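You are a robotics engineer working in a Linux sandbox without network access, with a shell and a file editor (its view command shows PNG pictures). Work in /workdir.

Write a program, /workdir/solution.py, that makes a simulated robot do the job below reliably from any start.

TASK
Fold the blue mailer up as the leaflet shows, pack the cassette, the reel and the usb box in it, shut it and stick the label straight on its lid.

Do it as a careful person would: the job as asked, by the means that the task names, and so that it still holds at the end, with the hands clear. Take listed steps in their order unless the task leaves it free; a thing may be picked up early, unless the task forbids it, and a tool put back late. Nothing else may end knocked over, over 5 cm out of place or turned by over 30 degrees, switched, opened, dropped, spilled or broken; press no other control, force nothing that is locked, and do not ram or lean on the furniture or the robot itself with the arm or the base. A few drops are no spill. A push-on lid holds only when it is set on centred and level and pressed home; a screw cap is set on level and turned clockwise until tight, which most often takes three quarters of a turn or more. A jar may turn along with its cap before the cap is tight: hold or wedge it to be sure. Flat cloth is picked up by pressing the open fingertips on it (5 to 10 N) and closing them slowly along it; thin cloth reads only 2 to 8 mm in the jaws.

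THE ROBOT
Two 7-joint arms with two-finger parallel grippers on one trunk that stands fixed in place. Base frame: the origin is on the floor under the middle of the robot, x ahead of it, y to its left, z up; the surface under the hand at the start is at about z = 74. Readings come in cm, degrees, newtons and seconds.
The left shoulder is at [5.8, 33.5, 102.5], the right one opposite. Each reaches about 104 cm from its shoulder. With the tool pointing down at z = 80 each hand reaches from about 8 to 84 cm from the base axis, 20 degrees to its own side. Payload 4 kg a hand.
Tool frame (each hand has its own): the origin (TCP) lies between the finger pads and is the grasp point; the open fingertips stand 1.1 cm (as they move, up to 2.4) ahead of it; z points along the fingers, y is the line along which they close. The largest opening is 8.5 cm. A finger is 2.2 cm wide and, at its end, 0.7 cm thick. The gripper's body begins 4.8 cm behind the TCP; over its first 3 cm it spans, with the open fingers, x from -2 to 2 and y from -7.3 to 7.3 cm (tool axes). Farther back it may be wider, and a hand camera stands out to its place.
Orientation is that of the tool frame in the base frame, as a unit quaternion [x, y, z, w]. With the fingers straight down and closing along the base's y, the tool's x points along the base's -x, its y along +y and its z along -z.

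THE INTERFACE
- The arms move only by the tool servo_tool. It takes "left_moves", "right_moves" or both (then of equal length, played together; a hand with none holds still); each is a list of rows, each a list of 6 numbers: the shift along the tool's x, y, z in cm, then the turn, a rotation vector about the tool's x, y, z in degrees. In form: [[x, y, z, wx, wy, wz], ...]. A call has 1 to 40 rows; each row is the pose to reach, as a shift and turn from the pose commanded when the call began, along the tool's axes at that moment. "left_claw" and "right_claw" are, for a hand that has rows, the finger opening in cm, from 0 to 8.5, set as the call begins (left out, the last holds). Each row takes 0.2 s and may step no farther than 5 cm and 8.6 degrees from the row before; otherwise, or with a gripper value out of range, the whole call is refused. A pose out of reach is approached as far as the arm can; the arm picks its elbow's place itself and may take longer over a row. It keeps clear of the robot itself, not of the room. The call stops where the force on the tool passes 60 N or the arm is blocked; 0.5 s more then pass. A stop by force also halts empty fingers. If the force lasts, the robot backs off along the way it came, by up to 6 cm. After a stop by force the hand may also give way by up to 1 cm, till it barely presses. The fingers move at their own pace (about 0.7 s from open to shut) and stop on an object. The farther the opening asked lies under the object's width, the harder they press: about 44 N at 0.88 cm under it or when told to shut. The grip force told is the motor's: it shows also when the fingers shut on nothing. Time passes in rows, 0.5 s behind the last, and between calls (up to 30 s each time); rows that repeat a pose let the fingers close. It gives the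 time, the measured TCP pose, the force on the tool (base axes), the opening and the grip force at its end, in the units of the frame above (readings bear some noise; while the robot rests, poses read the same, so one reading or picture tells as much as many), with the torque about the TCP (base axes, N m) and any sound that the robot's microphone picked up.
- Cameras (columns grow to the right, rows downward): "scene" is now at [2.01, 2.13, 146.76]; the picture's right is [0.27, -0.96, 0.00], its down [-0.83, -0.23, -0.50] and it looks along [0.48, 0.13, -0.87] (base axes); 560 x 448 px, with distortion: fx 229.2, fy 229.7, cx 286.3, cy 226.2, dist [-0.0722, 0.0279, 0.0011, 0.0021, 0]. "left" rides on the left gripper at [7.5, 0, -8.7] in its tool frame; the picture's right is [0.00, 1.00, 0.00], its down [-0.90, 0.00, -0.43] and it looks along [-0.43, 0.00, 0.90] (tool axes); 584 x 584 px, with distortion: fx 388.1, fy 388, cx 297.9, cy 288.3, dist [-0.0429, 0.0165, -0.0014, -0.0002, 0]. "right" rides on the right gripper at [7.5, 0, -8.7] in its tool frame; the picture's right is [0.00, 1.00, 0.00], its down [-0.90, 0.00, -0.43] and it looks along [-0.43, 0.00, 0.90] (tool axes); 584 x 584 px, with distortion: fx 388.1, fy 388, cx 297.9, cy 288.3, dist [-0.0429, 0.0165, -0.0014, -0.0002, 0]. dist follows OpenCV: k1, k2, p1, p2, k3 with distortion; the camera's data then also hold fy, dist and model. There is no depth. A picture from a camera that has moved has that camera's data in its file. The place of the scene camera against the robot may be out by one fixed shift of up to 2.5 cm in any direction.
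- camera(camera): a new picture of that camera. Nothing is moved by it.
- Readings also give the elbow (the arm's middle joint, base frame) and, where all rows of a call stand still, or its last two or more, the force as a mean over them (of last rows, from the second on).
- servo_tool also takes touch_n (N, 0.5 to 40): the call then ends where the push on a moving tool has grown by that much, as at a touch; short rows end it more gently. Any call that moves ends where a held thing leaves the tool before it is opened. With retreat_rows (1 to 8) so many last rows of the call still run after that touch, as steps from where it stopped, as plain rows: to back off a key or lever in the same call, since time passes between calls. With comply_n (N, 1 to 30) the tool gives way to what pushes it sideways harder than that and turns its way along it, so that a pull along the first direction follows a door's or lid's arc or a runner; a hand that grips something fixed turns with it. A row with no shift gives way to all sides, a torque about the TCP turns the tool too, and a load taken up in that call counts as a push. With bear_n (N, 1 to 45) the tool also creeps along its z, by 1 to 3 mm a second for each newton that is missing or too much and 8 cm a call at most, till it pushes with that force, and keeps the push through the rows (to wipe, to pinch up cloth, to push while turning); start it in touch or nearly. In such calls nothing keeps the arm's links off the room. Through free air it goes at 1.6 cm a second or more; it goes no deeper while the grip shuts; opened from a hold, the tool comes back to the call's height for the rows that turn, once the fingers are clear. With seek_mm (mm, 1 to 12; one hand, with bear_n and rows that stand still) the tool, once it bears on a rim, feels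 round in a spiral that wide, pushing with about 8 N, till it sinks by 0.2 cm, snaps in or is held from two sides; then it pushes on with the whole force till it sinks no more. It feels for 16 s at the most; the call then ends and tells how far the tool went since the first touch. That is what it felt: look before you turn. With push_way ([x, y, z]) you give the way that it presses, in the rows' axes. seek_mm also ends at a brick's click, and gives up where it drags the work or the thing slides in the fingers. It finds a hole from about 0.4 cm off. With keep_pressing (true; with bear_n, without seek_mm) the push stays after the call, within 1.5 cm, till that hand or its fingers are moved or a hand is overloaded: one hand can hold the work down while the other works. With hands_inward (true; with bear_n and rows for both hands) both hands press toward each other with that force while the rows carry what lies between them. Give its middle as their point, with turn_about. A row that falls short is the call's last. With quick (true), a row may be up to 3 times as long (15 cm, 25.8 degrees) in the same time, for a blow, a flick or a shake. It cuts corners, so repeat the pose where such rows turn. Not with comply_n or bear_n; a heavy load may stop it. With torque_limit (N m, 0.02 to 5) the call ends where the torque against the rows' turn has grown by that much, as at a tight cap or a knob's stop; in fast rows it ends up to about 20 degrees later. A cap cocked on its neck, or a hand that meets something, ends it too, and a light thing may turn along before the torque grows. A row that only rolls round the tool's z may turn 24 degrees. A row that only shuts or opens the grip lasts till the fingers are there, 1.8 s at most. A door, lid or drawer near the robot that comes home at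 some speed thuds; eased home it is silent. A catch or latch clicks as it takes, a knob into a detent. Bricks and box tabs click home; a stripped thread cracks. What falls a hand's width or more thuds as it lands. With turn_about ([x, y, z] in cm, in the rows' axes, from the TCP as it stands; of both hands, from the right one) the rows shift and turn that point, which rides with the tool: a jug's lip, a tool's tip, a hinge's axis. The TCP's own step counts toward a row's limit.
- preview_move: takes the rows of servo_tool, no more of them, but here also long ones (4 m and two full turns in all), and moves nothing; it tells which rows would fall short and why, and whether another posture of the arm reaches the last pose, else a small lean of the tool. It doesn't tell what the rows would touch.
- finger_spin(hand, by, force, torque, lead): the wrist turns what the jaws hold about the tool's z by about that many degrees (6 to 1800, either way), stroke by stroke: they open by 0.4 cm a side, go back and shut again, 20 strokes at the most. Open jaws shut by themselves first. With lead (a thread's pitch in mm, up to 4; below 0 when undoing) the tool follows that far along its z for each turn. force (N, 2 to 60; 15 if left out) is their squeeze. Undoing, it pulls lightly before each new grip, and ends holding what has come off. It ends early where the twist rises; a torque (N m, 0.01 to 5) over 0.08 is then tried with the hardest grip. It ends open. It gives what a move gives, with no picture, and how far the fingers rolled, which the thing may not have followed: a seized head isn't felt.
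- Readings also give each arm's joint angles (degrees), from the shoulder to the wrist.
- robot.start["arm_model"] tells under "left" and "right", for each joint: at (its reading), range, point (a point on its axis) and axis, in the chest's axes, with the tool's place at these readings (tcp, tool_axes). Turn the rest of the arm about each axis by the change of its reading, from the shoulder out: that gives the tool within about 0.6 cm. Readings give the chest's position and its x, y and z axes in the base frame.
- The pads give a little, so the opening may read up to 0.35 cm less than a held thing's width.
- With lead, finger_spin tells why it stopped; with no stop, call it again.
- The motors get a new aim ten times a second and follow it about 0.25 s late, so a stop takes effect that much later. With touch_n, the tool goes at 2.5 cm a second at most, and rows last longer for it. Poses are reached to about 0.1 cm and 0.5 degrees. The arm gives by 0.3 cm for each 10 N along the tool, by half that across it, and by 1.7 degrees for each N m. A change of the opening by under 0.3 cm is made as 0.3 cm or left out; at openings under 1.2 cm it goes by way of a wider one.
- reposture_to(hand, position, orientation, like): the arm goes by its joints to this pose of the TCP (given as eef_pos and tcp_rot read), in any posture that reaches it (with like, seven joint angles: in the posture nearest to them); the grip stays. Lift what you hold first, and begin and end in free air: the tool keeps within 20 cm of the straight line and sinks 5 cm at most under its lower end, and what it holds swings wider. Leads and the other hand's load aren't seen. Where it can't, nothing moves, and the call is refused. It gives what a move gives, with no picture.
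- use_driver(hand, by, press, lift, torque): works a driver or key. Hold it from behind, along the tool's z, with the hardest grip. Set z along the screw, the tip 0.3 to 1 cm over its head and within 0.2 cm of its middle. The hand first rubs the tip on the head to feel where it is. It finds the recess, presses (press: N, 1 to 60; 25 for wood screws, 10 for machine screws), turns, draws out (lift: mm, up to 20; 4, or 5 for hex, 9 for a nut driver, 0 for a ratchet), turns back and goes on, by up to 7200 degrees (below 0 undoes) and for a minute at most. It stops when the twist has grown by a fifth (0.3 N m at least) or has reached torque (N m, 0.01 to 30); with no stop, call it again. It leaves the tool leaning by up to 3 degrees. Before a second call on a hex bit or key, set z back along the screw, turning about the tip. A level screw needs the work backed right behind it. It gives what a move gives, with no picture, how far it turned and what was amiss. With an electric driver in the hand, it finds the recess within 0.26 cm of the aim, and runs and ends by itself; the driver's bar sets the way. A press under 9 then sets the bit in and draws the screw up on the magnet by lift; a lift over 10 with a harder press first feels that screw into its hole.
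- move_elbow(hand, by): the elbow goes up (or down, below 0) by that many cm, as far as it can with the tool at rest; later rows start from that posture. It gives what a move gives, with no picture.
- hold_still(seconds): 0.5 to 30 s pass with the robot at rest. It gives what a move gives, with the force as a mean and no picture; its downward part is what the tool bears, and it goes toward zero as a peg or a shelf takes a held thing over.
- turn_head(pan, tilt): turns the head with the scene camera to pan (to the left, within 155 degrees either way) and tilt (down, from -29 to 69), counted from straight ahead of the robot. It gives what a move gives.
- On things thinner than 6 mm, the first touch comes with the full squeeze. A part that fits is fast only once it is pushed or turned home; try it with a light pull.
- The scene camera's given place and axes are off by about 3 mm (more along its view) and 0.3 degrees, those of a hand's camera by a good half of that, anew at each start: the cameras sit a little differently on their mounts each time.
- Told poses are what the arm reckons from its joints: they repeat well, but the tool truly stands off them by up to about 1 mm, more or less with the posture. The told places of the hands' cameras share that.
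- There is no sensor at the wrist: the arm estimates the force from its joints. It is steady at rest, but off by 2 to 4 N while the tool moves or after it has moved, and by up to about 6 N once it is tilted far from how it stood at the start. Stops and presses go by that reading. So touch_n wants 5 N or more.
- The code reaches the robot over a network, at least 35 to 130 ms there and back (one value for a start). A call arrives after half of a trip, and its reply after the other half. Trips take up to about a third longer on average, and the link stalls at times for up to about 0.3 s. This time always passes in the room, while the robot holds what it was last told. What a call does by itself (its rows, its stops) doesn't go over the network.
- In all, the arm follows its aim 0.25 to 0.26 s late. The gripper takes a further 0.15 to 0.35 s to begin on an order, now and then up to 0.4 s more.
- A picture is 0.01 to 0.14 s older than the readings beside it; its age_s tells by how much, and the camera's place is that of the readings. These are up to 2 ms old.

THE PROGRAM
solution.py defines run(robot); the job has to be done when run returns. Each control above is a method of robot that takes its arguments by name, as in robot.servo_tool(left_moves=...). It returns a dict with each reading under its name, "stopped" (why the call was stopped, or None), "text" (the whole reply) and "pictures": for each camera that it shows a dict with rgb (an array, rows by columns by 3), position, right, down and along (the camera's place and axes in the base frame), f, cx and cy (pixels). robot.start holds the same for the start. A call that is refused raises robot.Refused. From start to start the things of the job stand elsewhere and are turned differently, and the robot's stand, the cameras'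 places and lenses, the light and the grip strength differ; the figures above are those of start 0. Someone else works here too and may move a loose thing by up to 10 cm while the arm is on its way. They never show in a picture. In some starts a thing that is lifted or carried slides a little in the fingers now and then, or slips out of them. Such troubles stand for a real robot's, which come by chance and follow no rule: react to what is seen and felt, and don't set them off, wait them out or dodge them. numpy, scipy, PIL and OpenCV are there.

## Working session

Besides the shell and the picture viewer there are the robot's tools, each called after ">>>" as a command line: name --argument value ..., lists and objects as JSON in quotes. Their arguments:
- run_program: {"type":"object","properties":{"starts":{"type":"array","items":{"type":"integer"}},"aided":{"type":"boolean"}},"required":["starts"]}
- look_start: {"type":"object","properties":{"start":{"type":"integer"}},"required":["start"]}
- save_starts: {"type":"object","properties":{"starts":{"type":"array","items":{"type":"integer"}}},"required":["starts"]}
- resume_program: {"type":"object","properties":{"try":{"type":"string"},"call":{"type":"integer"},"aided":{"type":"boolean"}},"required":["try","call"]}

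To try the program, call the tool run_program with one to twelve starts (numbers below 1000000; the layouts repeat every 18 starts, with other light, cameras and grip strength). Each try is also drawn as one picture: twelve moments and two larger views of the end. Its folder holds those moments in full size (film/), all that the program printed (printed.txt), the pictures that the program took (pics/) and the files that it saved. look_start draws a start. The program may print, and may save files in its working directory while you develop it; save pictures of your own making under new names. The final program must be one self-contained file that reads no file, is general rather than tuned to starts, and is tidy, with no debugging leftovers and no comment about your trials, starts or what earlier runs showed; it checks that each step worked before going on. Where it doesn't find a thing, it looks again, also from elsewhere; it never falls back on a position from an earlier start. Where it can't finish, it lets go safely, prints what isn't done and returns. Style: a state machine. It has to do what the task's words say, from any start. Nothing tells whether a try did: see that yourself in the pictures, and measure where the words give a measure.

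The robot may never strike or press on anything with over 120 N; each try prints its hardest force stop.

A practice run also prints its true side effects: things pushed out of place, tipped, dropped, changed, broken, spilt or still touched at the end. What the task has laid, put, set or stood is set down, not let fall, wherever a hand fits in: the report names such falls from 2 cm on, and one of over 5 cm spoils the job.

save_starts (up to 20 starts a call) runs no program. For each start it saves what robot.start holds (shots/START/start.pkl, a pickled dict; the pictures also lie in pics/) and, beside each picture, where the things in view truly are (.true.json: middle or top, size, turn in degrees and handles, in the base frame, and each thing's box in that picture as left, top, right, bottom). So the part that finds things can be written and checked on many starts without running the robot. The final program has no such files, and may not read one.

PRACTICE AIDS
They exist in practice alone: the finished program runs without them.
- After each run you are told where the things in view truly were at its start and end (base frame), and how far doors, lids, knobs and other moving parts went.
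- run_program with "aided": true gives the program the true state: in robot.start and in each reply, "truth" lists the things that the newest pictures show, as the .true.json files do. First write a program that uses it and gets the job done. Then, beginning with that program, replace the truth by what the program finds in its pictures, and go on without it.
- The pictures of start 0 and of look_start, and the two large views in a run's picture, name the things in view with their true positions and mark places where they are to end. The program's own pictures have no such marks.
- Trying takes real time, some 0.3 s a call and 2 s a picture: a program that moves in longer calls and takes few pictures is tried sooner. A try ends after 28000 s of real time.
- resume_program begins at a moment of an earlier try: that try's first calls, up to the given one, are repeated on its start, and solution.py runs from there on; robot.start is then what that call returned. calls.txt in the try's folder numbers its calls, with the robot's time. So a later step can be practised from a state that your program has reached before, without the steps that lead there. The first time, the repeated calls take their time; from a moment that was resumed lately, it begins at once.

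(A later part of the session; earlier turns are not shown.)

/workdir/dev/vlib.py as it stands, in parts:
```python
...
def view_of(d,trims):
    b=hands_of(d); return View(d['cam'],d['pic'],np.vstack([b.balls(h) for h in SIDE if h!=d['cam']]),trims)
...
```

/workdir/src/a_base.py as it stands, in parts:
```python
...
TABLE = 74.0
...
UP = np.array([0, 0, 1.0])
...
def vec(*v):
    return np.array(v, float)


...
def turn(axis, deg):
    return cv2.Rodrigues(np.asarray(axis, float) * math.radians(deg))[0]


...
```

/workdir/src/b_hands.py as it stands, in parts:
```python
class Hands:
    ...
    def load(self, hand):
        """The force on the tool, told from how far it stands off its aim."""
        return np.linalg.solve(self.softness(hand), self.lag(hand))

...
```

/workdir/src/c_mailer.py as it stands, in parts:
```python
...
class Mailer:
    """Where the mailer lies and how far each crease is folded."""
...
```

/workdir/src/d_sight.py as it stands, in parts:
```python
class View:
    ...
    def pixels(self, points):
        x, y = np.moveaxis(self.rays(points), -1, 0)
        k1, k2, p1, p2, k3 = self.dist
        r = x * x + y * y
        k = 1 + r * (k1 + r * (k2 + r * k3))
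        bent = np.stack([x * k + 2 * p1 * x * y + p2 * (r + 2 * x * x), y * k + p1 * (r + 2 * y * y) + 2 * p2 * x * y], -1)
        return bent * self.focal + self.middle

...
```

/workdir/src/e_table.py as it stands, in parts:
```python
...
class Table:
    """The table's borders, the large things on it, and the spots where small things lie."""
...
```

```bash
cd /workdir/src; cat e22.py e23.py e24.py e25.py e26.py e27.py e28.py; echo ------; cat ../dev/v1.py ../dev/vlib.py
```

```text
def run(robot):
    j = Job(robot); b = j.b
    j.sync(front=91, back=91, lid=-9, left_back_ear=90, left_front_ear=90, right_back_ear=87, right_front_ear=93, left_outer=90, left_top=90, left_inner=90)
    M = j.M
    if 'truth' not in b.last: b.both([M.tip_at(-9,2,20,M.tool(0,-10)), M.tip_at(-9,2,11,M.tool(0,-33))], [M.tip_at(14,-3,14,M.tool(13,-1,-135))], (2.5,0)); show(b, 'init')
    s = -1
    Rh = M.tool(s * 13, -1, -90 - 45 * s)
    b.both([M.tip_at(-8, -2, 12, M.tool(-10, -15))], [M.tip_at(20, -6, 12, M.tool(15, 0))], (0, 0))
    j.hold("left", s * 2.8, 0.3, Rh, 22, via=[M.tip_at(s * 3, -1, 10, Rh), M.tip_at(s * 2.8, 0, 4, Rh)]); show(b, 'swapped')
    j.sync()
    j.side_lift('right')
    j.side_roll('right')

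DONE = dict(front=91, back=91, lid=-10, **{f'{h}_{n}': 90 for h in SIDE for n in ('back_ear', 'front_ear', 'outer', 'top', 'inner')})
def run(robot):
    j = Job(robot); b = j.b
    j.items = {'cassette': dict(centre=[76.5, -14.7, 74.8], yaw=-70), 'reel': dict(centre=[45.3, -29.3, 74.8], yaw=0), 'usb box': dict(centre=[64.8, -19.9, 74.8], yaw=152)}
    if 'truth' not in b.last:
        b.last['truth'] = []; j.sync(**DONE); M = j.M
        b.both([M.tip_at(-14,-3,14,M.tool(-13,-1,-45))], [M.tip_at(9,2,20,M.tool(0,-10)), M.tip_at(9,-2,11,M.tool(0,-33))], (0,2.5)); show(b, 'init')
    j.sync(**DONE); j.M.x, j.M.y, j.M.yaw = 46.0, -0.1, -82.6
    M = j.M
    b.both([M.tip_at(-22, -6, 12, M.tool(-10, -5))], [M.tip_at(20, -4, 12, M.tool(0, -5))], (0, 0))
    if b.last['truth']: b.picture('scene')
    j.sync(); show(b, 'start')
    j.pack('usb box', 4.2, -2.2, 0.3, -1.7)
    j.pack('cassette', 5.2, 1.8, 0.3)
    j.pack('reel', 5.4, 1.6, 1.9)
    b.go('right', j.M.tip_at(20, -4, 12, M.tool(0, -5)))
    j.grip_wall('left')
    j.wing('right', -8)

DONE = dict(front=91, back=91, lid=-10, **{f'{h}_{n}': 90 for h in SIDE for n in ('back_ear', 'front_ear', 'outer', 'top', 'inner')})
def run(robot):
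    j = Job(robot); b = j.b
    ONLY.extend(['lid', 'tuck', 'left wing', 'right wing', 'back', 'front'])
    j.sync(**DONE); M = j.M
    if 'truth' not in b.last:
        b.both([M.tip_at(-22,-6,12,M.tool(-10,-5))], [M.tip_at(20,-4,12,M.tool(0,-5))], (0,2.5)); j.grip_wall('left'); show(b, 'init')
    j.tuck('right', -9)
    j.wing('right', -8)
    j.leave_wall('left')
    j.grip_wall('right')
    j.wing('left', -8)
    j.leave_wall('right')
    if 'truth' in b.last: b.picture('scene')
    j.sync(); show(b, 'ready')
    j.shut('left', -9)

DONE = dict(front=91, back=91, lid=-10, tuck=63, **{f'{h}_{n}': 90 for h in SIDE for n in ('back_ear', 'front_ear', 'outer', 'top', 'inner', 'wing')})
def run(robot):
    j = Job(robot); b = j.b
    ONLY.extend(['lid', 'tuck', 'left wing', 'right wing', 'back', 'front'])
    b.wait(0.5)
    j.sync(**DONE); M = j.M
    if 'truth' not in b.last: b.both([M.tip_at(-22,-4,15,M.tool(-40,0,0))], [M.tip_at(23,-4,11,M.tool(0,-14))], (5,3)); show(b, 'init')
    j.shut('left', -9)

DONE = dict(front=91, back=91, lid=91, tuck=88, **{f'{h}_{n}': 90 for h in SIDE for n in ('back_ear', 'front_ear', 'outer', 'top', 'inner', 'wing')})
def lab(b, tag):
    t = tr(b).get('label') if 'truth' in b.last else None
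    show(b, f'{tag} {t and {k: t[k] for k in ("centre", "yaw", "tilt", "foot_top_z", "size")}} w={b.opening("right")}')
def run(robot):
    j = Job(robot); b = j.b
    ONLY.extend(['lid'])
    b.wait(0.5)
    j.sync(**DONE); M = j.M
    if 'truth' not in b.last: b.both([M.tip_at(-20,3,15,M.tool(0,0,0))], [M.tip_at(20,12,12,M.tool(38,24,90))], (7,0)); show(b, 'init')
    L = Mailer(50, 43, -73)
    R = L.tool(79, -12, -90)
    R = turn(UP, L.yaw - 8) @ tool(80, 0, -90)
    at = lambda out=0, up=0: (L.point(3.1, -3.25, 7.5 + up) - (tip_length(0) + out) * R[:, 2], R)
    eye = M.tool(-10, 12, 90)
    b.both([M.tip_at(-20, 8, 26, M.tool(0, 0, 0)), M.tip_at(-25, 12, 30, M.tool(0, 0, 0))], [M.tip_at(22, 4, 14, M.tool(30, 0, 180)), M.tip_at(14, -4, 14, M.tool(60, 0, -90))], (0, 2.6))
    b.go('right', at(16, 5), at(7, 0.4)); lab(b, 'before')
    b.go('right', at(0.1, 0.4), step=2, rest=1); lab(b, 'around')
    b.picture('right'); b.picture('scene')
    b.go('right', at(0, 0.7), claw=0, rest=5); lab(b, 'shut')
    b.picture('right')
    for up in (1.5, 3, 5, 8):
        b.go('right', at(0, up), step=0.7, rest=1); lab(b, f'up {up}')
        b.picture('right')
    b.picture('scene')
    b.go('right', at(14, 8), step=2, rest=1); lab(b, 'away')
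    b.picture('right'); b.picture('scene'); b.picture('left')

DONE = dict(front=91, back=91, lid=91, tuck=88, **{f'{h}_{n}': 90 for h in SIDE for n in ('back_ear', 'front_ear', 'outer', 'top', 'inner', 'wing')})
def lab(b, M, tag):
    t = tr(b).get('label') if 'truth' in b.last else None
    F, o = M.frame()
    if t: print(tag, np.round((vec(*t['centre']) - o) @ F, 2), round(t['yaw'] - M.yaw, 1), t['tilt'], t['foot_top_z'], b.opening('right'), np.round(b.load('right')), np.round(b.load('left')), b.last['time_s'])
    else: show(b, tag)
def run(robot):
    b = Hands(robot)
    M = Mailer(44.6, 0.95, -83.8, {k.replace('_', ' '): v for k, v in DONE.items()})
    R0 = turn(UP, M.yaw - 8) @ tool(80, 0, -90)
    def at(up, roll=0, out=0):
        R = turn(M.way(1, 0), roll) @ R0
        return M.point(5.6, -3.25, 7.65 + up) - (tip_length(0) + out) * R[:, 2], R
    if 'truth' not in b.last: b.both([M.tip_at(-25, 12, 30, M.tool(0, 0, 0))], [M.tip_at(10,0,20,M.tool(40,0,-90)), at(9)], (0,0)); show(b, 'init')
    else: b.wait(0.5)
    b.go('right', at(9), step=3, rest=3); lab(b, M, 'over')
    eye = M.tip_at(-11, 0, 16, M.tool(-5, 0, 0))
    b.go('left', eye); b.picture('left')
    for roll in (15, 30):
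        b.go('right', at(9, roll), rest=4); lab(b, M, f'roll {roll}')
    b.go('right', at(9, 20), at(6, 20), step=2, rest=3); lab(b, M, 'up 6')
    for up in (4, 3, 2, 1):
        b.go('right', at(up, 20), step=0.6, rest=1); lab(b, M, f'up {up}'); b.picture('left')
    b.go('right', at(0.4, 10), at(0, 0), step=0.5, rest=1); lab(b, M, 'down'); b.picture('left'); b.picture('right')
    Rl = M.tool(-20, 5, 0)
    on = M.tip_at(1, 0.5, 6.75, Rl)
    b.go('left', M.tip_at(1, 0.5, 9, Rl), on, b.pushing('left', on, -8 * UP), step=2, rest=2); lab(b, M, 'pressed')
    b.go('right', at(0.6), claw=1.2, rest=4); lab(b, M, 'opened'); b.picture('right')
    for out in (1, 2, 3, 5):
        b.go('right', at(0.6, 0, out), step=0.5, rest=1); lab(b, M, f'out {out}'); b.picture('right')
    b.go('left', M.tip_at(1, 0.5, 9, Rl), eye); lab(b, M, 'off'); b.picture('left')

import pickle
DATA = []
def snap(b, tag, *cams):
    for c in cams:
        p = b.picture(c)
        DATA.append(dict(tag=tag, cam=c, pic=p, last={k: v for k, v in b.last.items() if k not in ('pictures', 'arm_model')}))
def eye(target, R, dist):
    d = R @ vec(-0.26, 0, 0.966)
    return target - dist * d - R @ CAM_AT, R
def run(robot):
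    b = Hands(robot)
    T = dict(tr(b))
    b.last.update(robot.turn_head(pan=3, tilt=58))
    home = {h: (vec(42, -33 * SIDE[h], 108), tool(0, 0, 130 * SIDE[h])) for h in SIDE}
    for h in SIDE: b.unwind(h)
    print(b.last['right_joint angles'])
    b.both([b.raised('left', 33), home['left']], [b.raised('right', 33), home['right']], (0, 0), rest=1)
    print(b.last['left_joint angles'], b.last['right_joint angles']); snap(b, 'home', 'scene'); T.update(tr(b))
    m = T['blue mailer']; M = Mailer(*m['centre'][:2], m['yaw'])
    c = M.point(0, 5.5)
    for h in SIDE:
        for cam in (180, 90 * SIDE[h]):
            lean = -6 * heading(cam)[:2] * (1 if cam == 180 else 0.5)
            p, R = viewing(h, c, 35, (-6, -6 * SIDE[h]), cam)
            print(h, cam, b.move({h: [(p, R)]}, rest=1), b.last[h + '_joint angles']); snap(b, 'blank', h); T.update(tr(b))
        b.go(h, b.raised(h, 32), home[h])
    for n in ('usb box', 'cassette', 'reel'):
        c = vec(*T[n]['centre'])
        lean = ramp(c[0], (35, 45, 65, 80), (12, 0, 0, -12))
        b.go('right', viewing('right', c, 26, (0, 0), 135), rest=1); snap(b, n, 'right')
    b.go('right', home['right'])
    c = vec(*T['label']['centre'])
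    b.go('left', viewing('left', c, 34, (0, -8), -135), rest=1); snap(b, 'label', 'left')
    pickle.dump((DATA, T, b.robot.start['arm_model']), open('data.pkl', 'wb'))
------
exec(open('/workdir/dev/vlib.py').read())
out={}
for f in sorted(glob.glob('/workdir/runs/045_*/data.pkl')):
    D,T,_=pickle.load(open(f,'rb')); trims=new_trims(); V=[view_of(d,trims) for d in D]; t0=time.time()
    M=search_mailer(V[0],Mailer(50,0,0),np.arange(26,76,2.),np.arange(-36,32,2.),range(0,360,8),1.6)
    M=search_mailer(V[0],M,M.x+np.arange(-2,2.1,.5),M.y+np.arange(-2,2.1,.5),M.yaw+np.arange(-6,7,2),0.6)
    t1=time.time()
    M0,q0=fit_mailer(V[:1],M,{})
    H=search_mailer(V[1],M0,M0.x+np.arange(-4,4.1,.5),M0.y+np.arange(-4,4.1,.5),[M0.yaw],0.6)
    H,qh=fit_mailer(V[1:5],H,{})
    trims['scene'][:3]=V[0].axes.T@vec(H.x-M0.x,H.y-M0.y,0)
    M,q=fit_mailer(V[:5],H,{},calibrate=True); M,q=fit_mailer(V[:5],M,{},calibrate=True)
    Tm=truth_box(T); e=lambda M:np.round([M.x-Tm.x,M.y-Tm.y,wrap(M.yaw-Tm.yaw)],2)
    print(f[-11:-9],e(M0),round(q0,2),e(H),round(qh,2),e(M),round(q,2),np.round(V[0].axes@trims['scene'][:3],1),np.round(trims['scene'][3:],2),np.round(trims['left'],2)[[0,1,2,6]],f'{t1-t0:.1f} {time.time()-t1:.1f}')
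    out[f]=trims,M.x,M.y,M.yaw
    if '22' in f: cv2.imwrite('/workdir/pics/s.png',np.hstack([draw(V[1],M,1.5),draw(V[3],M,1.5)]))
pickle.dump(out,open('/tmp/cal.pkl','wb'))
import pickle, glob, time, sys, os
for f in ('a_base','b_hands','c_mailer','d_sight','e_table','x_dev'):
    if os.path.exists(f'/workdir/src/{f}.py'): exec(compile(open(f'/workdir/src/{f}.py').read(), f, 'exec'))
class R_:
    def __init__(s,last): s.start=last
def hands_of(d): return Hands(R_(d['last']))
def view_of(d,trims):
    b=hands_of(d); return View(d['cam'],d['pic'],np.vstack([b.balls(h) for h in SIDE if h!=d['cam']]),trims)
def new_trims(): return {c:np.zeros(7) for c in ('scene','left','right')}
def truth_box(T):
    class B: last={'truth':list(T.values())}
    return true_box(B)
def draw(view,M,zoom=1,reach=0.35):
    im=cv2.resize(view.rgb[...,::-1].astype(np.uint8),None,fx=zoom,fy=zoom,interpolation=cv2.INTER_CUBIC); c=Contour(M,view); f,w=c.measure(reach)
    for uv,r,ww,ff in zip(c.uv,c.rim,w,f):
        col=((0,255,0) if r else (0,255,255)) if ww>0.1 and abs(ff)<0.25 else ((0,0,255) if r else (255,0,255))
        cv2.circle(im,tuple(np.round(((uv+0.5)*zoom-0.5)*8).astype(int)),8,col,-1,cv2.LINE_AA,3)
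    return im
```

```bash
cd /workdir/src; cat fake.py; cat /tmp/f1.py; cat ../dev/kin.py; cat ../dev/v2.py ../dev/v3.py
```

```text
"""Offline stand-in: checks rows, reach and clearances of a program (dev only)."""
import pickle, sys, math, numpy as np, cv2, runpy
from scipy.spatial.transform import Rotation as Rot
from scipy.spatial import cKDTree
def unit(v): v=np.asarray(v,float); return v/np.linalg.norm(v)
exec(open('/workdir/dev/kin.py').read())
def boxpts(x0,x1,y0,y1,z0,z1,d=0.8):
    g=[np.linspace(a,b,max(2,int((b-a)/d)+2)) for a,b in((x0,x1),(y0,y1),(z0,z1))]
    P=np.stack(np.meshgrid(*g,indexing='ij'),-1); m=np.ones(P.shape[:3],bool); m[1:-1,1:-1,1:-1]=False
    return P[m]
_c={}
def cloud(w):
    w=round(w,1)
    if w in _c: return _c[w]
    tip=math.sqrt(5.715**2-(w/2-0.53)**2)-3.3; out={}
    yk,zk=np.interp(w,[0,4,8.5],[6.2,6.7,7.4]),np.interp(w,[0,4,8.5],[-6.1,-7,-8.8])
    for s,n in((1,'+'),(-1,'-')):
        out['pad'+n]=boxpts(-1.1,1.1,w/2,w/2+.75,tip-3.7,tip,0.5)*[1,s,1]
        line=[(w/2+1,tip-3.6),(w/2+2.7,tip-4.1),(w/2+3.1,tip-4.6),(yk,zk+.4),(yk-.5,zk-.6),(3.9,-8.8)]
        L=np.vstack([np.linspace(a,b,7) for a,b in zip(line,line[1:])])
        inner=np.linspace((w/2+.5,tip-3.6),(1.3,-7),7)
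        out['link'+n]=np.vstack([[(x,s*y,z) for y,z in L for x in(-1.4,0,1.4)],[(x,s*y,z) for y,z in inner for x in(-2,0,2)]])
    out['palm']=np.vstack([boxpts(-1.8,1.8,-2,2,-6,-4.7),boxpts(-1.8,1.8,-3.8,3.8,-9.5,-7.5)])
    out['body']=np.array([(3.9*math.cos(a),3.9*math.sin(a),z) for a in np.linspace(0,6.28,25) for z in np.arange(-9.7,-30,-1.0)])
    out['cam']=boxpts(6.7,10.2,-1.6,1.6,-11.5,-8); out['vis']=boxpts(3,8.5,-4.5,4.5,-17,-13.5); out['box']=boxpts(-5.2,-3.9,-2,2,-12,-8)
    u=np.random.RandomState(0).randn(300,3); out['wrist']=6*u/np.linalg.norm(u,axis=1)[:,None]+[0,0,-31]
    names=np.concatenate([[k]*len(v) for k,v in out.items()]); _c[w]=np.vstack(list(out.values())),names
    return _c[w]
def poly_dist(P,poly):
    a=poly; b=np.roll(poly,-1,0); e=b-a; d=P[:,None,:2]-a; t=np.clip((d*e).sum(-1)/(e*e).sum(-1),0,1)
    dist=np.linalg.norm(d-t[...,None]*e,axis=-1).min(1); cr=e[:,0]*d[...,1]-e[:,1]*d[...,0]
    inside=(cr>=0).all(1)|(cr<=0).all(1); dz=np.abs(P[:,2]-.15)-.15
    return np.where(inside,dz,np.hypot(dist,np.maximum(dz,0)))
def clearance(G,M,p,R,w):
    C,names=cloud(w); W=C@R.T+p; out={}
    for n,(par,at,ax,poly) in G['PANELS'].items():
        F,t=M.frame(n); d=poly_dist((W-t)@F,poly)
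        for m in (np.char.startswith(names,'pad'),~np.char.startswith(names,'pad')):
            i=np.flatnonzero(m)[d[m].argmin()]; out[n,names[i]]=d[i]
    m=~np.char.startswith(names,'pad'); i=np.flatnonzero(m)[W[m,2].argmin()]; out['table',names[i]]=W[i,2]-74
    return out
class Fake:
    class Refused(Exception): pass
    def __init__(s,G,start,M):
        s.G=G; s.start=pickle.load(open(f'/workdir/shots/{start}/start.pkl','rb')); s.M=M; s.t=0
        s.arm={h:Arm(s.start['arm_model'][h],np.array(s.start['chest position'])) for h in('left','right')}
        s.q={h:s.arm[h].q0.copy() for h in s.arm}; s.w={h:8.5 for h in s.arm}
        s.pose={h:(np.array(s.start[h+'_eef_pos']),Rot.from_quat(s.start[h+'_tcp_rot']).as_matrix()) for h in s.arm}
        s.log={}; s.states={}; s.where={}; s.give={'left':{},'right':{}}
    def reply(s):
        r={'stopped':None,'text':'','time_s':s.t,'pictures':{}}
        for h,(p,R) in s.pose.items():
            r.update({h+'_eef_pos':p,h+'_tcp_rot':Rot.from_matrix(R).as_quat(),h+'_wrist_force':[0,0,0],h+'_gripper_width':s.w[h],h+'_joint angles':np.degrees(s.q[h]).round().tolist(),h+'_grip_force':0})
        return r
    def note(s,k,v):
        if v<s.log.get(k,1e9):
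            s.log[k]=v; h=k[0] if k[0] in s.pose else 'left'; p,R=s.pose[h]; F,t=s.M.frame(); s.where[k]=np.round((p+2.39*R[:,2]-t)@F,1).tolist()
    def servo_tool(s,**a):
        base=dict(s.pose); n=len(a.get('left_moves') or a['right_moves']); s.t+=0.2*n+0.6
        for h in s.arm:
            if a.get(h+'_claw') is not None: s.w[h]=a[h+'_claw']
        for i in range(n):
            for h in s.arm:
                if h+'_moves' not in a: continue
                r=np.array(a[h+'_moves'][i]); p0,R0=base[h]; p=p0+R0@r[:3]; R=R0@Rot.from_rotvec(r[3:],degrees=True).as_matrix()
                dp=np.linalg.norm(p-s.pose[h][0]); da=np.degrees(Rot.from_matrix(R.T@s.pose[h][1]).magnitude())
                if dp>5 or da>(24 if not any(r[:5]) else 8.6): print('   ROW TOO LONG',h,dp,da)
                s.pose[h]=p,R
                q,e=s.arm[h].ik(p,R,s.q[h],iters=25,bias=0.15); q,e=s.arm[h].ik(p,R,q); s.q[h]=q
                if e>0.01: s.note((h,'UNREACHED',''),-e)
                lim=s.arm[h].lim; m=np.degrees(np.minimum(q-lim[:,0],lim[:,1]-q)); j=m.argmin(); s.note((h,'joint',str(j+1)),m[j]/10)
                wr=p-31*R[:,2]; d=np.linalg.norm(wr-s.arm[h].pt[1]); s.note((h,'far',''),(73-d)/3); s.note((h,'near',''),(d-28)/3); s.note((h,'pole',''),(np.hypot(*wr[:2])-14)/3)
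                k=tuple(np.round(p,2))
                if k in s.states: s.M=s.states[k]; s.keyed=True
                else: s.keyed=False
            W={}
            for h in s.arm:
                p,R=s.pose[h]; p=p-s.give.get(h,{}).get(tuple(np.round(p,2)),0); W[h]=cloud(s.w[h])[0]@R.T+p
                for k,d in clearance(s.G,s.M,p,R,s.w[h]).items(): s.note((h,*k),d)
            d,j=cKDTree(W['left']).query(W['right']); i=d.argmin(); s.note(('hands',cloud(s.w['left'])[1][j[i]],cloud(s.w['right'])[1][i]),d[i]-1)
        return s.reply()
    def hold_still(s,seconds): s.t+=seconds; return s.reply()
    def camera(s,camera): return {'pictures':{camera:None}}
    def report(s,tag):
        seen=s.__dict__.setdefault('seen',{})
        items=[(k,v) for k,v in sorted(s.log.items()) if v<(-0.25 if k[2].startswith('pad') else 1.0 if k[0]=='hands' else 0.45) and abs(seen.get(k,99)-v)>0.06]
        if items: print(f'{s.t:.0f} {tag}:',', '.join(f"{k[0][0]}:{k[1]}/{k[2]} {v:.1f}{str(s.where[k]).replace(' ','') if v<0.2 else ''}" for k,v in items))
        if s.log: s.seen=s.log
        s.log={}
def main(start,x,y,yaw,folds=None,entry='run'):
    G=runpy.run_path('/workdir/solution.py'); G=G['run'].__globals__; Mailer=G['Mailer']
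    f=Fake(G,start,Mailer(x,y,yaw,folds))
    for name in('tip_at','face_push','edge_push'):
        def wrapf(fn):
            def g(self,*a,**k):
                r=fn(self,*a,**k); f.states[tuple(np.round(r[0],2))]=self; return r
            return g
        setattr(Mailer,name,wrapf(getattr(Mailer,name)))
    old=G['Hands'].pushing
    def pushing(self,hand,pose,force):
        r=old(self,hand,pose,force); f.give[hand][tuple(np.round(r[0],2))]=r[0]-pose[0]; return r
    G['Hands'].pushing=pushing
    G['FAKE']=f; G['show']=lambda b,tag: f.report(tag)
    G['true_box']=lambda b,old=None: Mailer(x,y,yaw,old.folds if old else folds)
    G[entry](f); f.report('end')
if __name__=='__main__':
    main(6,*map(float,sys.argv[1:4]),eval(sys.argv[4]) if len(sys.argv)>4 else None)
import sys,json,glob; sys.path.insert(0,'/workdir/src')
import fake, runpy, numpy as np
for s in (1,10,17):
    G=runpy.run_path('/workdir/solution.py'); G=G['run'].__globals__
    T=[t for f in glob.glob(f'/workdir/shots/{s}/pics/*.true.json') for t in json.load(open(f))['things']]
    f=fake.Fake(G,s,G['Mailer'](50,0,-90)); f.start['truth']=T; f.turn_head=lambda **k:{}
    G['snap']=lambda b,tag,*c: f.report(tag)
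    print(s); G['run'](f)
class Arm:
    """Kinematics of one arm from the model that the robot gives."""
    def __init__(self, model, chest):
        self.q0 = np.radians(model['at']); self.lim = np.radians(model['range'])
        self.pt = np.array(model['point']) + chest; self.ax = np.array([unit(a) for a in model['axis']])
        self.tcp = np.array(model['tcp']) + chest
        self.R0 = Rot.from_matrix(np.array(model['tool_axes']).T).as_matrix()
        self.K = [np.cross(np.eye(3), a) for a in self.ax]
    def fk(self, q):
        R = np.eye(3); t = np.zeros(3); pts = []; axes = []
        for i in range(7):
            pts.append(R @ self.pt[i] + t); axes.append(R @ self.ax[i])
            d = q[i] - self.q0[i]; K = self.K[i]
            E = np.eye(3) + math.sin(d) * K + (1 - math.cos(d)) * (K @ K)
            t = t + R @ (self.pt[i] - E @ self.pt[i]); R = R @ E
        return R @ self.tcp + t, R @ self.R0, np.array(pts), np.array(axes)
    def ik(self, p, R, q, iters=40, bias=0.0):
        q = np.array(q, float)
        for _ in range(iters):
            pc, Rc, pts, axes = self.fk(q)
            e = np.r_[(p - pc) / 30, Rot.from_matrix(R @ Rc.T).as_rotvec()]
            if np.abs(e).max() < 2e-3 and not bias: break
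            J = np.vstack([np.cross(axes, pc - pts).T / 30, axes.T])
            Ji = J.T @ np.linalg.inv(J @ J.T + 1e-3 * np.eye(6))
            u = (q - self.lim.mean(1)) / (np.ptp(self.lim, axis=1) / 2)
            dq = Ji @ e - (np.eye(7) - Ji @ J) @ (bias * (u ** 7 + np.array([0, 0, 0.1 * (q[2] + 0.2), 0, 0, 0, 0])))
            q = np.clip(q + dq * min(1, 0.3 / max(np.abs(dq).max(), 1e-9)), self.lim[:, 0], self.lim[:, 1])
        return q, np.abs(e).max()
exec(open('/workdir/dev/vlib.py').read())
cal=pickle.load(open('/tmp/cal.pkl','rb')); ims=[]
for f in sorted(cal):
    D,T,_=pickle.load(open(f,'rb')); trims,x,y,yaw=cal[f]; V=[view_of(d,trims) for d in D]; M=Mailer(x,y,yaw)
    t=Table(V[0],M); bare,taken,large=t.debug
    im=V[0].plan(V[0].rgb,GRID)[...,::-1].copy(); im2=im.copy(); im2[bare]=(0,160,0); im2[taken]=(0,255,255); im2[large]=(0,0,255)
    for p in t.spots: cv2.circle(im2,(int((p[1]+68)*2),int((p[0]-12)*2)),2,(0,0,0),-1)
    cv2.rectangle(im,(int((t.right+68)*2),int((t.near-12)*2)),(255,int((t.far-12)*2)),(0,0,255))
    ims.append(np.hstack([a[::-1,::-1] for a in (im,im2)]).astype(np.uint8))
    print(f[-11:-9],t.near,round(t.right,1),t.far,len(t.spots),'side',t.things[:,1].min(),[float(round(min(np.linalg.norm(p[:2]-T[n]['centre'][:2]) for p in t.spots),1)) for n in ITEMS])
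    o=[]
    for k,n in enumerate(ITEMS):
        c=vec(*T[n]['centre'][:2],TABLE+1.6)
        for vs in ([V[0]],[V[5+k]],[V[0],V[5+k]]):
            t0=time.time(); r={m:fit_slab(vs,ITEMS[m],1.6,c+(0.7,-0.9,0),2.4,range(0,180,6) if m!='reel' else [0]) for m in ITEMS}
            p,a,sc=r[n]; o.append(f"{np.linalg.norm((p-c)[:2]):.1f}/{wrap(a-T[n]['yaw'],0,180) if n!='reel' else 0:.0f}/{sc:.2f}:{max(v[2] for m,v in r.items() if m!=n):.2f}")
        o.append('|')
    c=vec(*T['label']['centre'])
    for vs in ([V[0]],[V[8]]):
        p,a,sc=fit_slab(vs,LABEL,0,c+(1,1,0),3,range(-135,-44,5)); o.append(f"L{np.round((p-c)[:2],1)}/{wrap(a-T['label']['yaw']):.1f}/{sc:.2f}")
    print('   ',' '.join(o))
cv2.imwrite('/workdir/pics/s.png',cv2.resize(np.vstack([np.hstack(ims[i:i+3]) for i in range(0,12,3)]),None,fx=1.25,fy=1.25))
exec(open('/workdir/dev/vlib.py').read())
cal=pickle.load(open('/tmp/cal.pkl','rb')); ims=[]
for f in sorted(cal):
    D,T,_=pickle.load(open(f,'rb')); trims,x,y,yaw=cal[f]; V=[view_of(d,trims) for d in D]
    n='cassette' if '18' not in f else 'reel'; v=V[6 if n=='cassette' else 7]; c=vec(*T[n]['centre'][:2],TABLE+1.6)
    span=np.arange(-7,7,0.05); patch=np.stack(np.meshgrid(span,span,[0.]),-1)[:,:,0]+c
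    im=(255*(v.plan(v.rgb,patch)[...,::-1]/255)**0.6).astype(np.uint8).copy()
    p,a,sc=fit_slab([v],ITEMS[n],1.6,c+(0.7,-0.9,0),2.4,range(0,180,6))
    for q,aa,col in ((c,T[n]['yaw'],(0,255,0)),(p,a,(0,0,255))):
        P=(ITEMS[n]@turn(UP,aa)[:2,:2].T+(q-c)[:2]+7)/0.05; cv2.polylines(im,[np.round(P).astype(int)],True,col,1)
    e=unit((v.eye-c)[:2]); cv2.line(im,(140,140),tuple((140+e*30).astype(int)),(255,0,255))
    ims.append(im)
cv2.imwrite('/workdir/pics/s.png',np.vstack([np.hstack(ims[i:i+6]) for i in range(0,12,6)]))
```

```bash
cd /workdir; ls runs | tail -20; ls runs/045_start18 runs/045_start18/pics; cat runs/045_start18/calls.txt | tail -5; python3 - <<'E'
import pickle,glob,cv2,numpy as np
ims=[]
for f in sorted(glob.glob('/workdir/runs/045_*/data.pkl'))[:6]:
    D,T,_=pickle.load(open(f,'rb')); ims.append(D[0]['pic']['rgb'][...,::-1])
cv2.imwrite('/workdir/pics/s.png',np.vstack([np.hstack(ims[:3]),np.hstack(ims[3:])]))
print({k:(v['centre'],v.get('size'),v.get('yaw')) for k,v in T.items() if 'mailer ' not in k and 'centre' in v})
E
```

```text
037_start6
038_start6
039_start6
040_start6
041_start6
042_start6
043_start6
044_start6
045_start18
045_start19
045_start20
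045_start21
045_start22
045_start23
045_start24
045_start25
045_start26
045_start27
045_start28
045_start29
runs/045_start18:
calls.txt
data.pkl
film
film.png
pics
printed.txt
solution.py

runs/045_start18/pics:
000_left.json
000_left.png
000_right.json
000_right.png
000_scene.json
000_scene.png
003_scene.json
003_scene.png
005_left.json
005_left.png
008_left.json
008_left.png
012_right.json
012_right.png
014_right.json
014_right.png
018_right.json
018_right.png
020_right.json
020_right.png
023_right.json
023_right.png
026_left.json
026_left.png
18 28.5 s servo_tool
19 28.5 s camera
20 30.1 s servo_tool
21 31.4 s servo_tool
22 31.5 s camera
{'blue mailer': ([54.8, -6.3, 74.2], [18.6, 11.3, 0.3], -65.0), 'cassette': ([42.6, -36.1, 74.8], [7.4, 5.2, 1.6], 32.0), 'reel': ([75.8, -31.2, 74.8], [5.4, 5.4, 1.6], 153.0), 'usb box': ([67.6, -42.3, 74.8], [8.0, 4.2, 1.6], 164.0), 'label': ([44.6, 27.4, 81.5], [10.0, 9.1, 0.0], -71.0), 'left front ear': ([42.0, 0.4, 74.2], None, None), 'left top': ([47.9, 8.4, 74.2], None, None), 'left outer': ([49.4, 5.1, 74.2], None, None), 'left inner': ([46.4, 11.6, 74.2], None, None), 'front': ([46.8, -10.0, 74.2], None, None), 'right inner': ([63.2, -24.1, 74.2], None, None), 'left back ear': ([57.8, 7.9, 74.2], None, None), 'right top': ([61.7, -20.9, 74.2], None, None), 'label feeder': ([48.2, 28.6, 77.7], [12.0, 11.8, 7.5], -71.0), 'right front ear': ([51.7, -20.4, 74.2], None, None), 'leaflet': ([70.0, 37.6, 87.3], [42.0, 19.3, 26.5], -82.0), 'right outer': ([60.1, -17.7, 74.2], None, None), 'back': ([62.9, -2.5, 74.2], None, None), 'lid': ([70.8, 1.2, 74.2], None, None), 'left wing': ([66.3, 10.8, 74.2], None, None), 'right back ear': ([67.6, -12.9, 74.2], None, None)}
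```

View /workdir/pics/s.png

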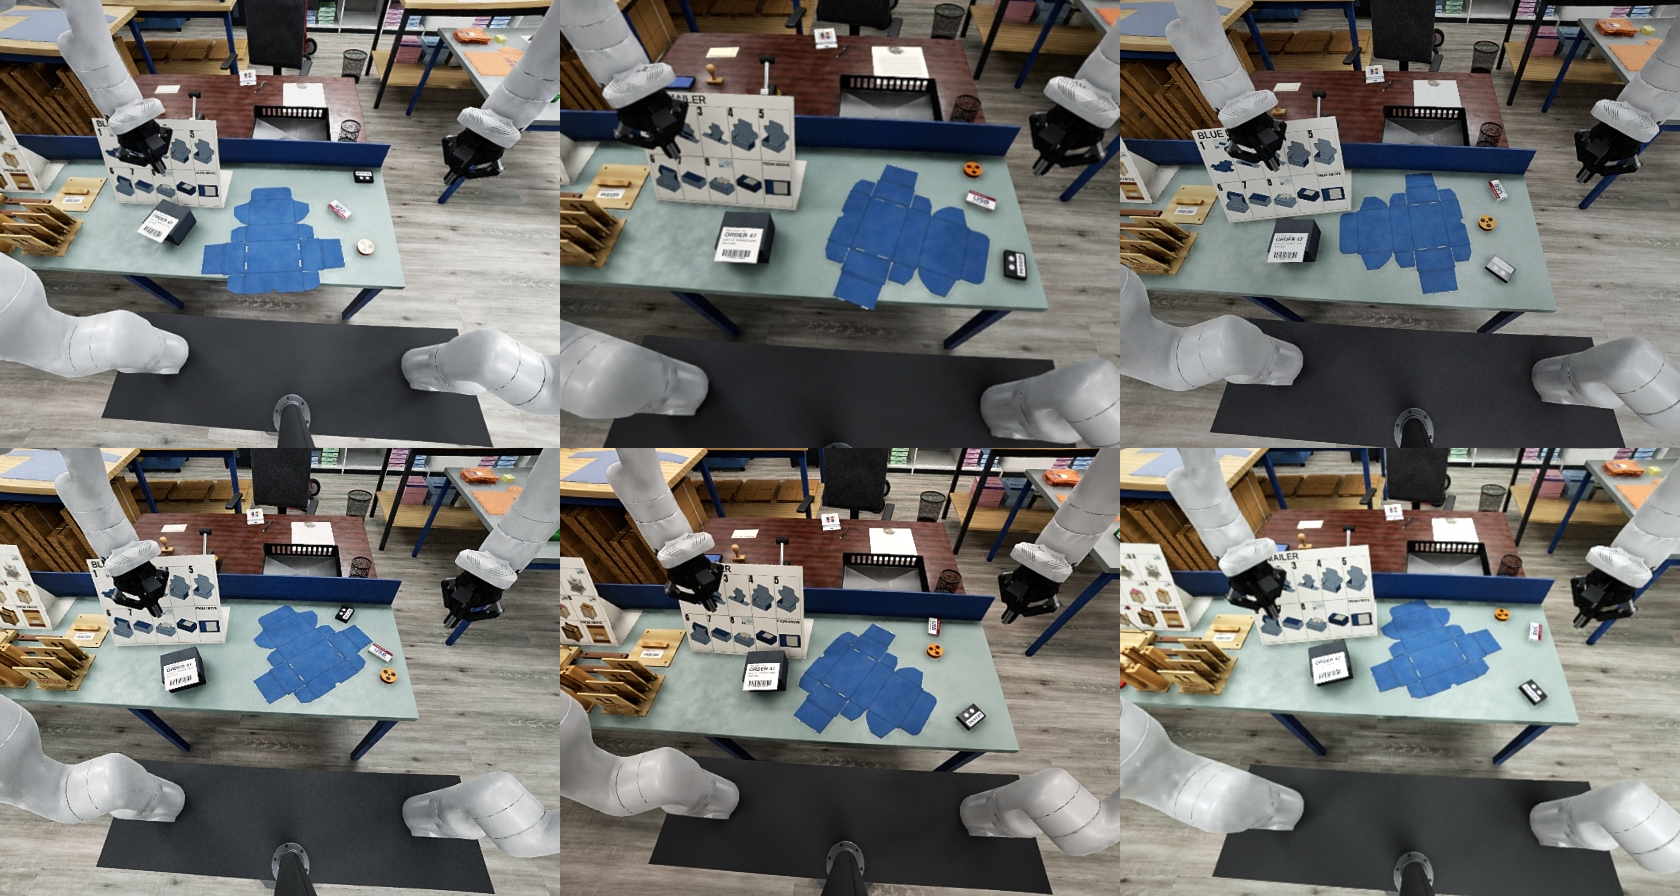

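```bash
cd /workdir; python3 - <<'E'
import pickle,glob,json,numpy as np
for s in range(18):
    T={t['name']:t for f in glob.glob(f'/workdir/shots/{s}/pics/*.true.json') for t in json.load(open(f))['things']}
    print(s,' '.join(f"{n[:7]}({T[n]['centre'][0]:.0f},{T[n]['centre'][1]:.0f},{T[n]['yaw']:.0f})" for n in ('blue mailer','usb box','cassette','reel','label feeder','leaflet') if n in T), [n for n in T if 'mailer' not in n and n not in ('usb box','cassette','reel','label feeder','leaflet','label')])
for f in sorted(glob.glob('/workdir/runs/045_*/data.pkl')):
    D,T,_=pickle.load(open(f,'rb')); seen={}
    for d in D:
        for t in d['last']['truth']:
            if 'centre' in t: seen.setdefault(t['name'],set()).add(tuple(t['centre']))
    print(f[-11:-9],{k:v for k,v in seen.items() if len(v)>1 and np.ptp(np.array(list(v)),axis=0).max()>0.25})
E
```

```text
0 blue ma(36,8,-84) usb box(55,-15,44) cassett(72,-26,-89) reel(41,-22,64) []
1 blue ma(49,-8,163) usb box(59,-37,-112) cassett(39,-42,170) reel(71,-37,-152) []
2 blue ma(49,-2,10) usb box(65,-27,18) cassett(34,-24,-128) reel(50,-22,-19) []
3 blue ma(54,-7,-53) usb box(57,-30,-128) cassett(76,-19,150) reel(48,-31,-171) label f(45,37,-69) []
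4 blue ma(47,2,148) usb box(68,-29,171) cassett(33,-36,127) reel(57,-28,-131) label f(43,28,-85) []
5 blue ma(55,-6,-65) usb box(68,-42,164) cassett(43,-36,32) reel(76,-31,153) label f(48,29,-71) []
6 blue ma(45,0,-85) usb box(65,-20,152) cassett(76,-15,-70) reel(45,-29,-78) []
7 blue ma(62,-4,36) usb box(80,-18,-13) cassett(49,-28,18) reel(69,-34,-132) []
8 blue ma(37,-1,-123) usb box(65,-15,138) cassett(36,-25,143) reel(52,-11,-133) leaflet(59,48,-88) []
9 blue ma(54,2,-79) usb box(72,-25,121) cassett(50,-32,-97) reel(59,-27,-89) label f(48,36,-83) []
10 blue ma(54,-16,53) usb box(74,-30,-144) cassett(62,-44,-20) reel(71,-44,105) label f(47,20,-90) []
11 blue ma(61,-10,35) usb box(62,-34,66) cassett(72,-37,-22) reel(49,-39,164) label f(51,27,-93) []
12 blue ma(45,-0,-119) usb box(44,-28,2) cassett(29,-14,82) reel(68,-27,-57) []
13 blue ma(54,-6,-55) usb box(78,-26,-128) cassett(60,-33,-167) reel(50,-33,-67) []
14 blue ma(52,5,-123) usb box(70,-23,-99) cassett(60,-32,130) reel(52,-18,63) []
15 blue ma(39,-5,-103) usb box(69,-38,-83) cassett(52,-30,-63) reel(58,-41,33) label f(49,32,-98) []
16 blue ma(51,7,-157) usb box(70,-24,-135) cassett(46,-29,154) reel(59,-33,-157) label f(39,29,-102) []
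17 blue ma(51,-6,-119) usb box(73,-26,134) cassett(78,-17,6) reel(53,-30,21) []
18 {}
19 {}
20 {}
21 {}
22 {}
23 {}
24 {}
25 {}
26 {}
27 {}
28 {}
29 {}
```

```bash
cd /workdir; cat > dev/v4.py <<'E'
exec(open('/workdir/dev/vlib.py').read())
cal=pickle.load(open('/tmp/cal.pkl','rb')); ims=[]
for f in sorted(cal):
    if f[-11:-9] not in ('22','19'): continue
    D,T,_=pickle.load(open(f,'rb')); trims,x,y,yaw=cal[f]; V=[view_of(d,trims) for d in D]; M=Mailer(x,y,yaw); t=Table(V[0],M)
    L=T['leaflet']; R=turn(UP,L['yaw']); c=vec(*L['centre'][:2],TABLE)
    for v in (V[0],V[2] ):
        z=2.2 if v.camera=='scene' else 1.2
        im=cv2.resize(v.rgb[...,::-1].astype(np.uint8),None,fx=z,fy=z,interpolation=cv2.INTER_CUBIC)
        def line(P,col):
            P=np.vstack([np.linspace(a,b,12) for a,b in zip(P,P[1:])]); cv2.polylines(im,[np.round((v.pixels(P)+.5)*z-.5).astype(np.int32)],False,col,1)
        line(np.array([(-21,-9.65,0),(21,-9.65,0),(21,9.65,0),(-21,9.65,0),(-21,-9.65,0)])@R.T+c,(0,0,255))
        line(np.array([(21,-9.65,0),(21,2,26.5),(-21,2,26.5)])@R.T+c,(0,255,0))
        line(np.array([(t.far,30,74),(t.far,t.right,74),(t.far,t.right,84),(t.far,30,84)]),(0,255,255))
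        line(np.array([(t.far,t.right,74),(t.near,t.right,74),(t.near,30,74)]),(255,0,255))
        ims.append(im[100:800,150:1150] if v.camera=='scene' else im[:700,:700])
cv2.imwrite('/workdir/pics/s.png',np.vstack([np.hstack(ims[:2]),np.hstack(ims[2:])]))
E
python3 dev/v4.py
```

```text
(no output)
```

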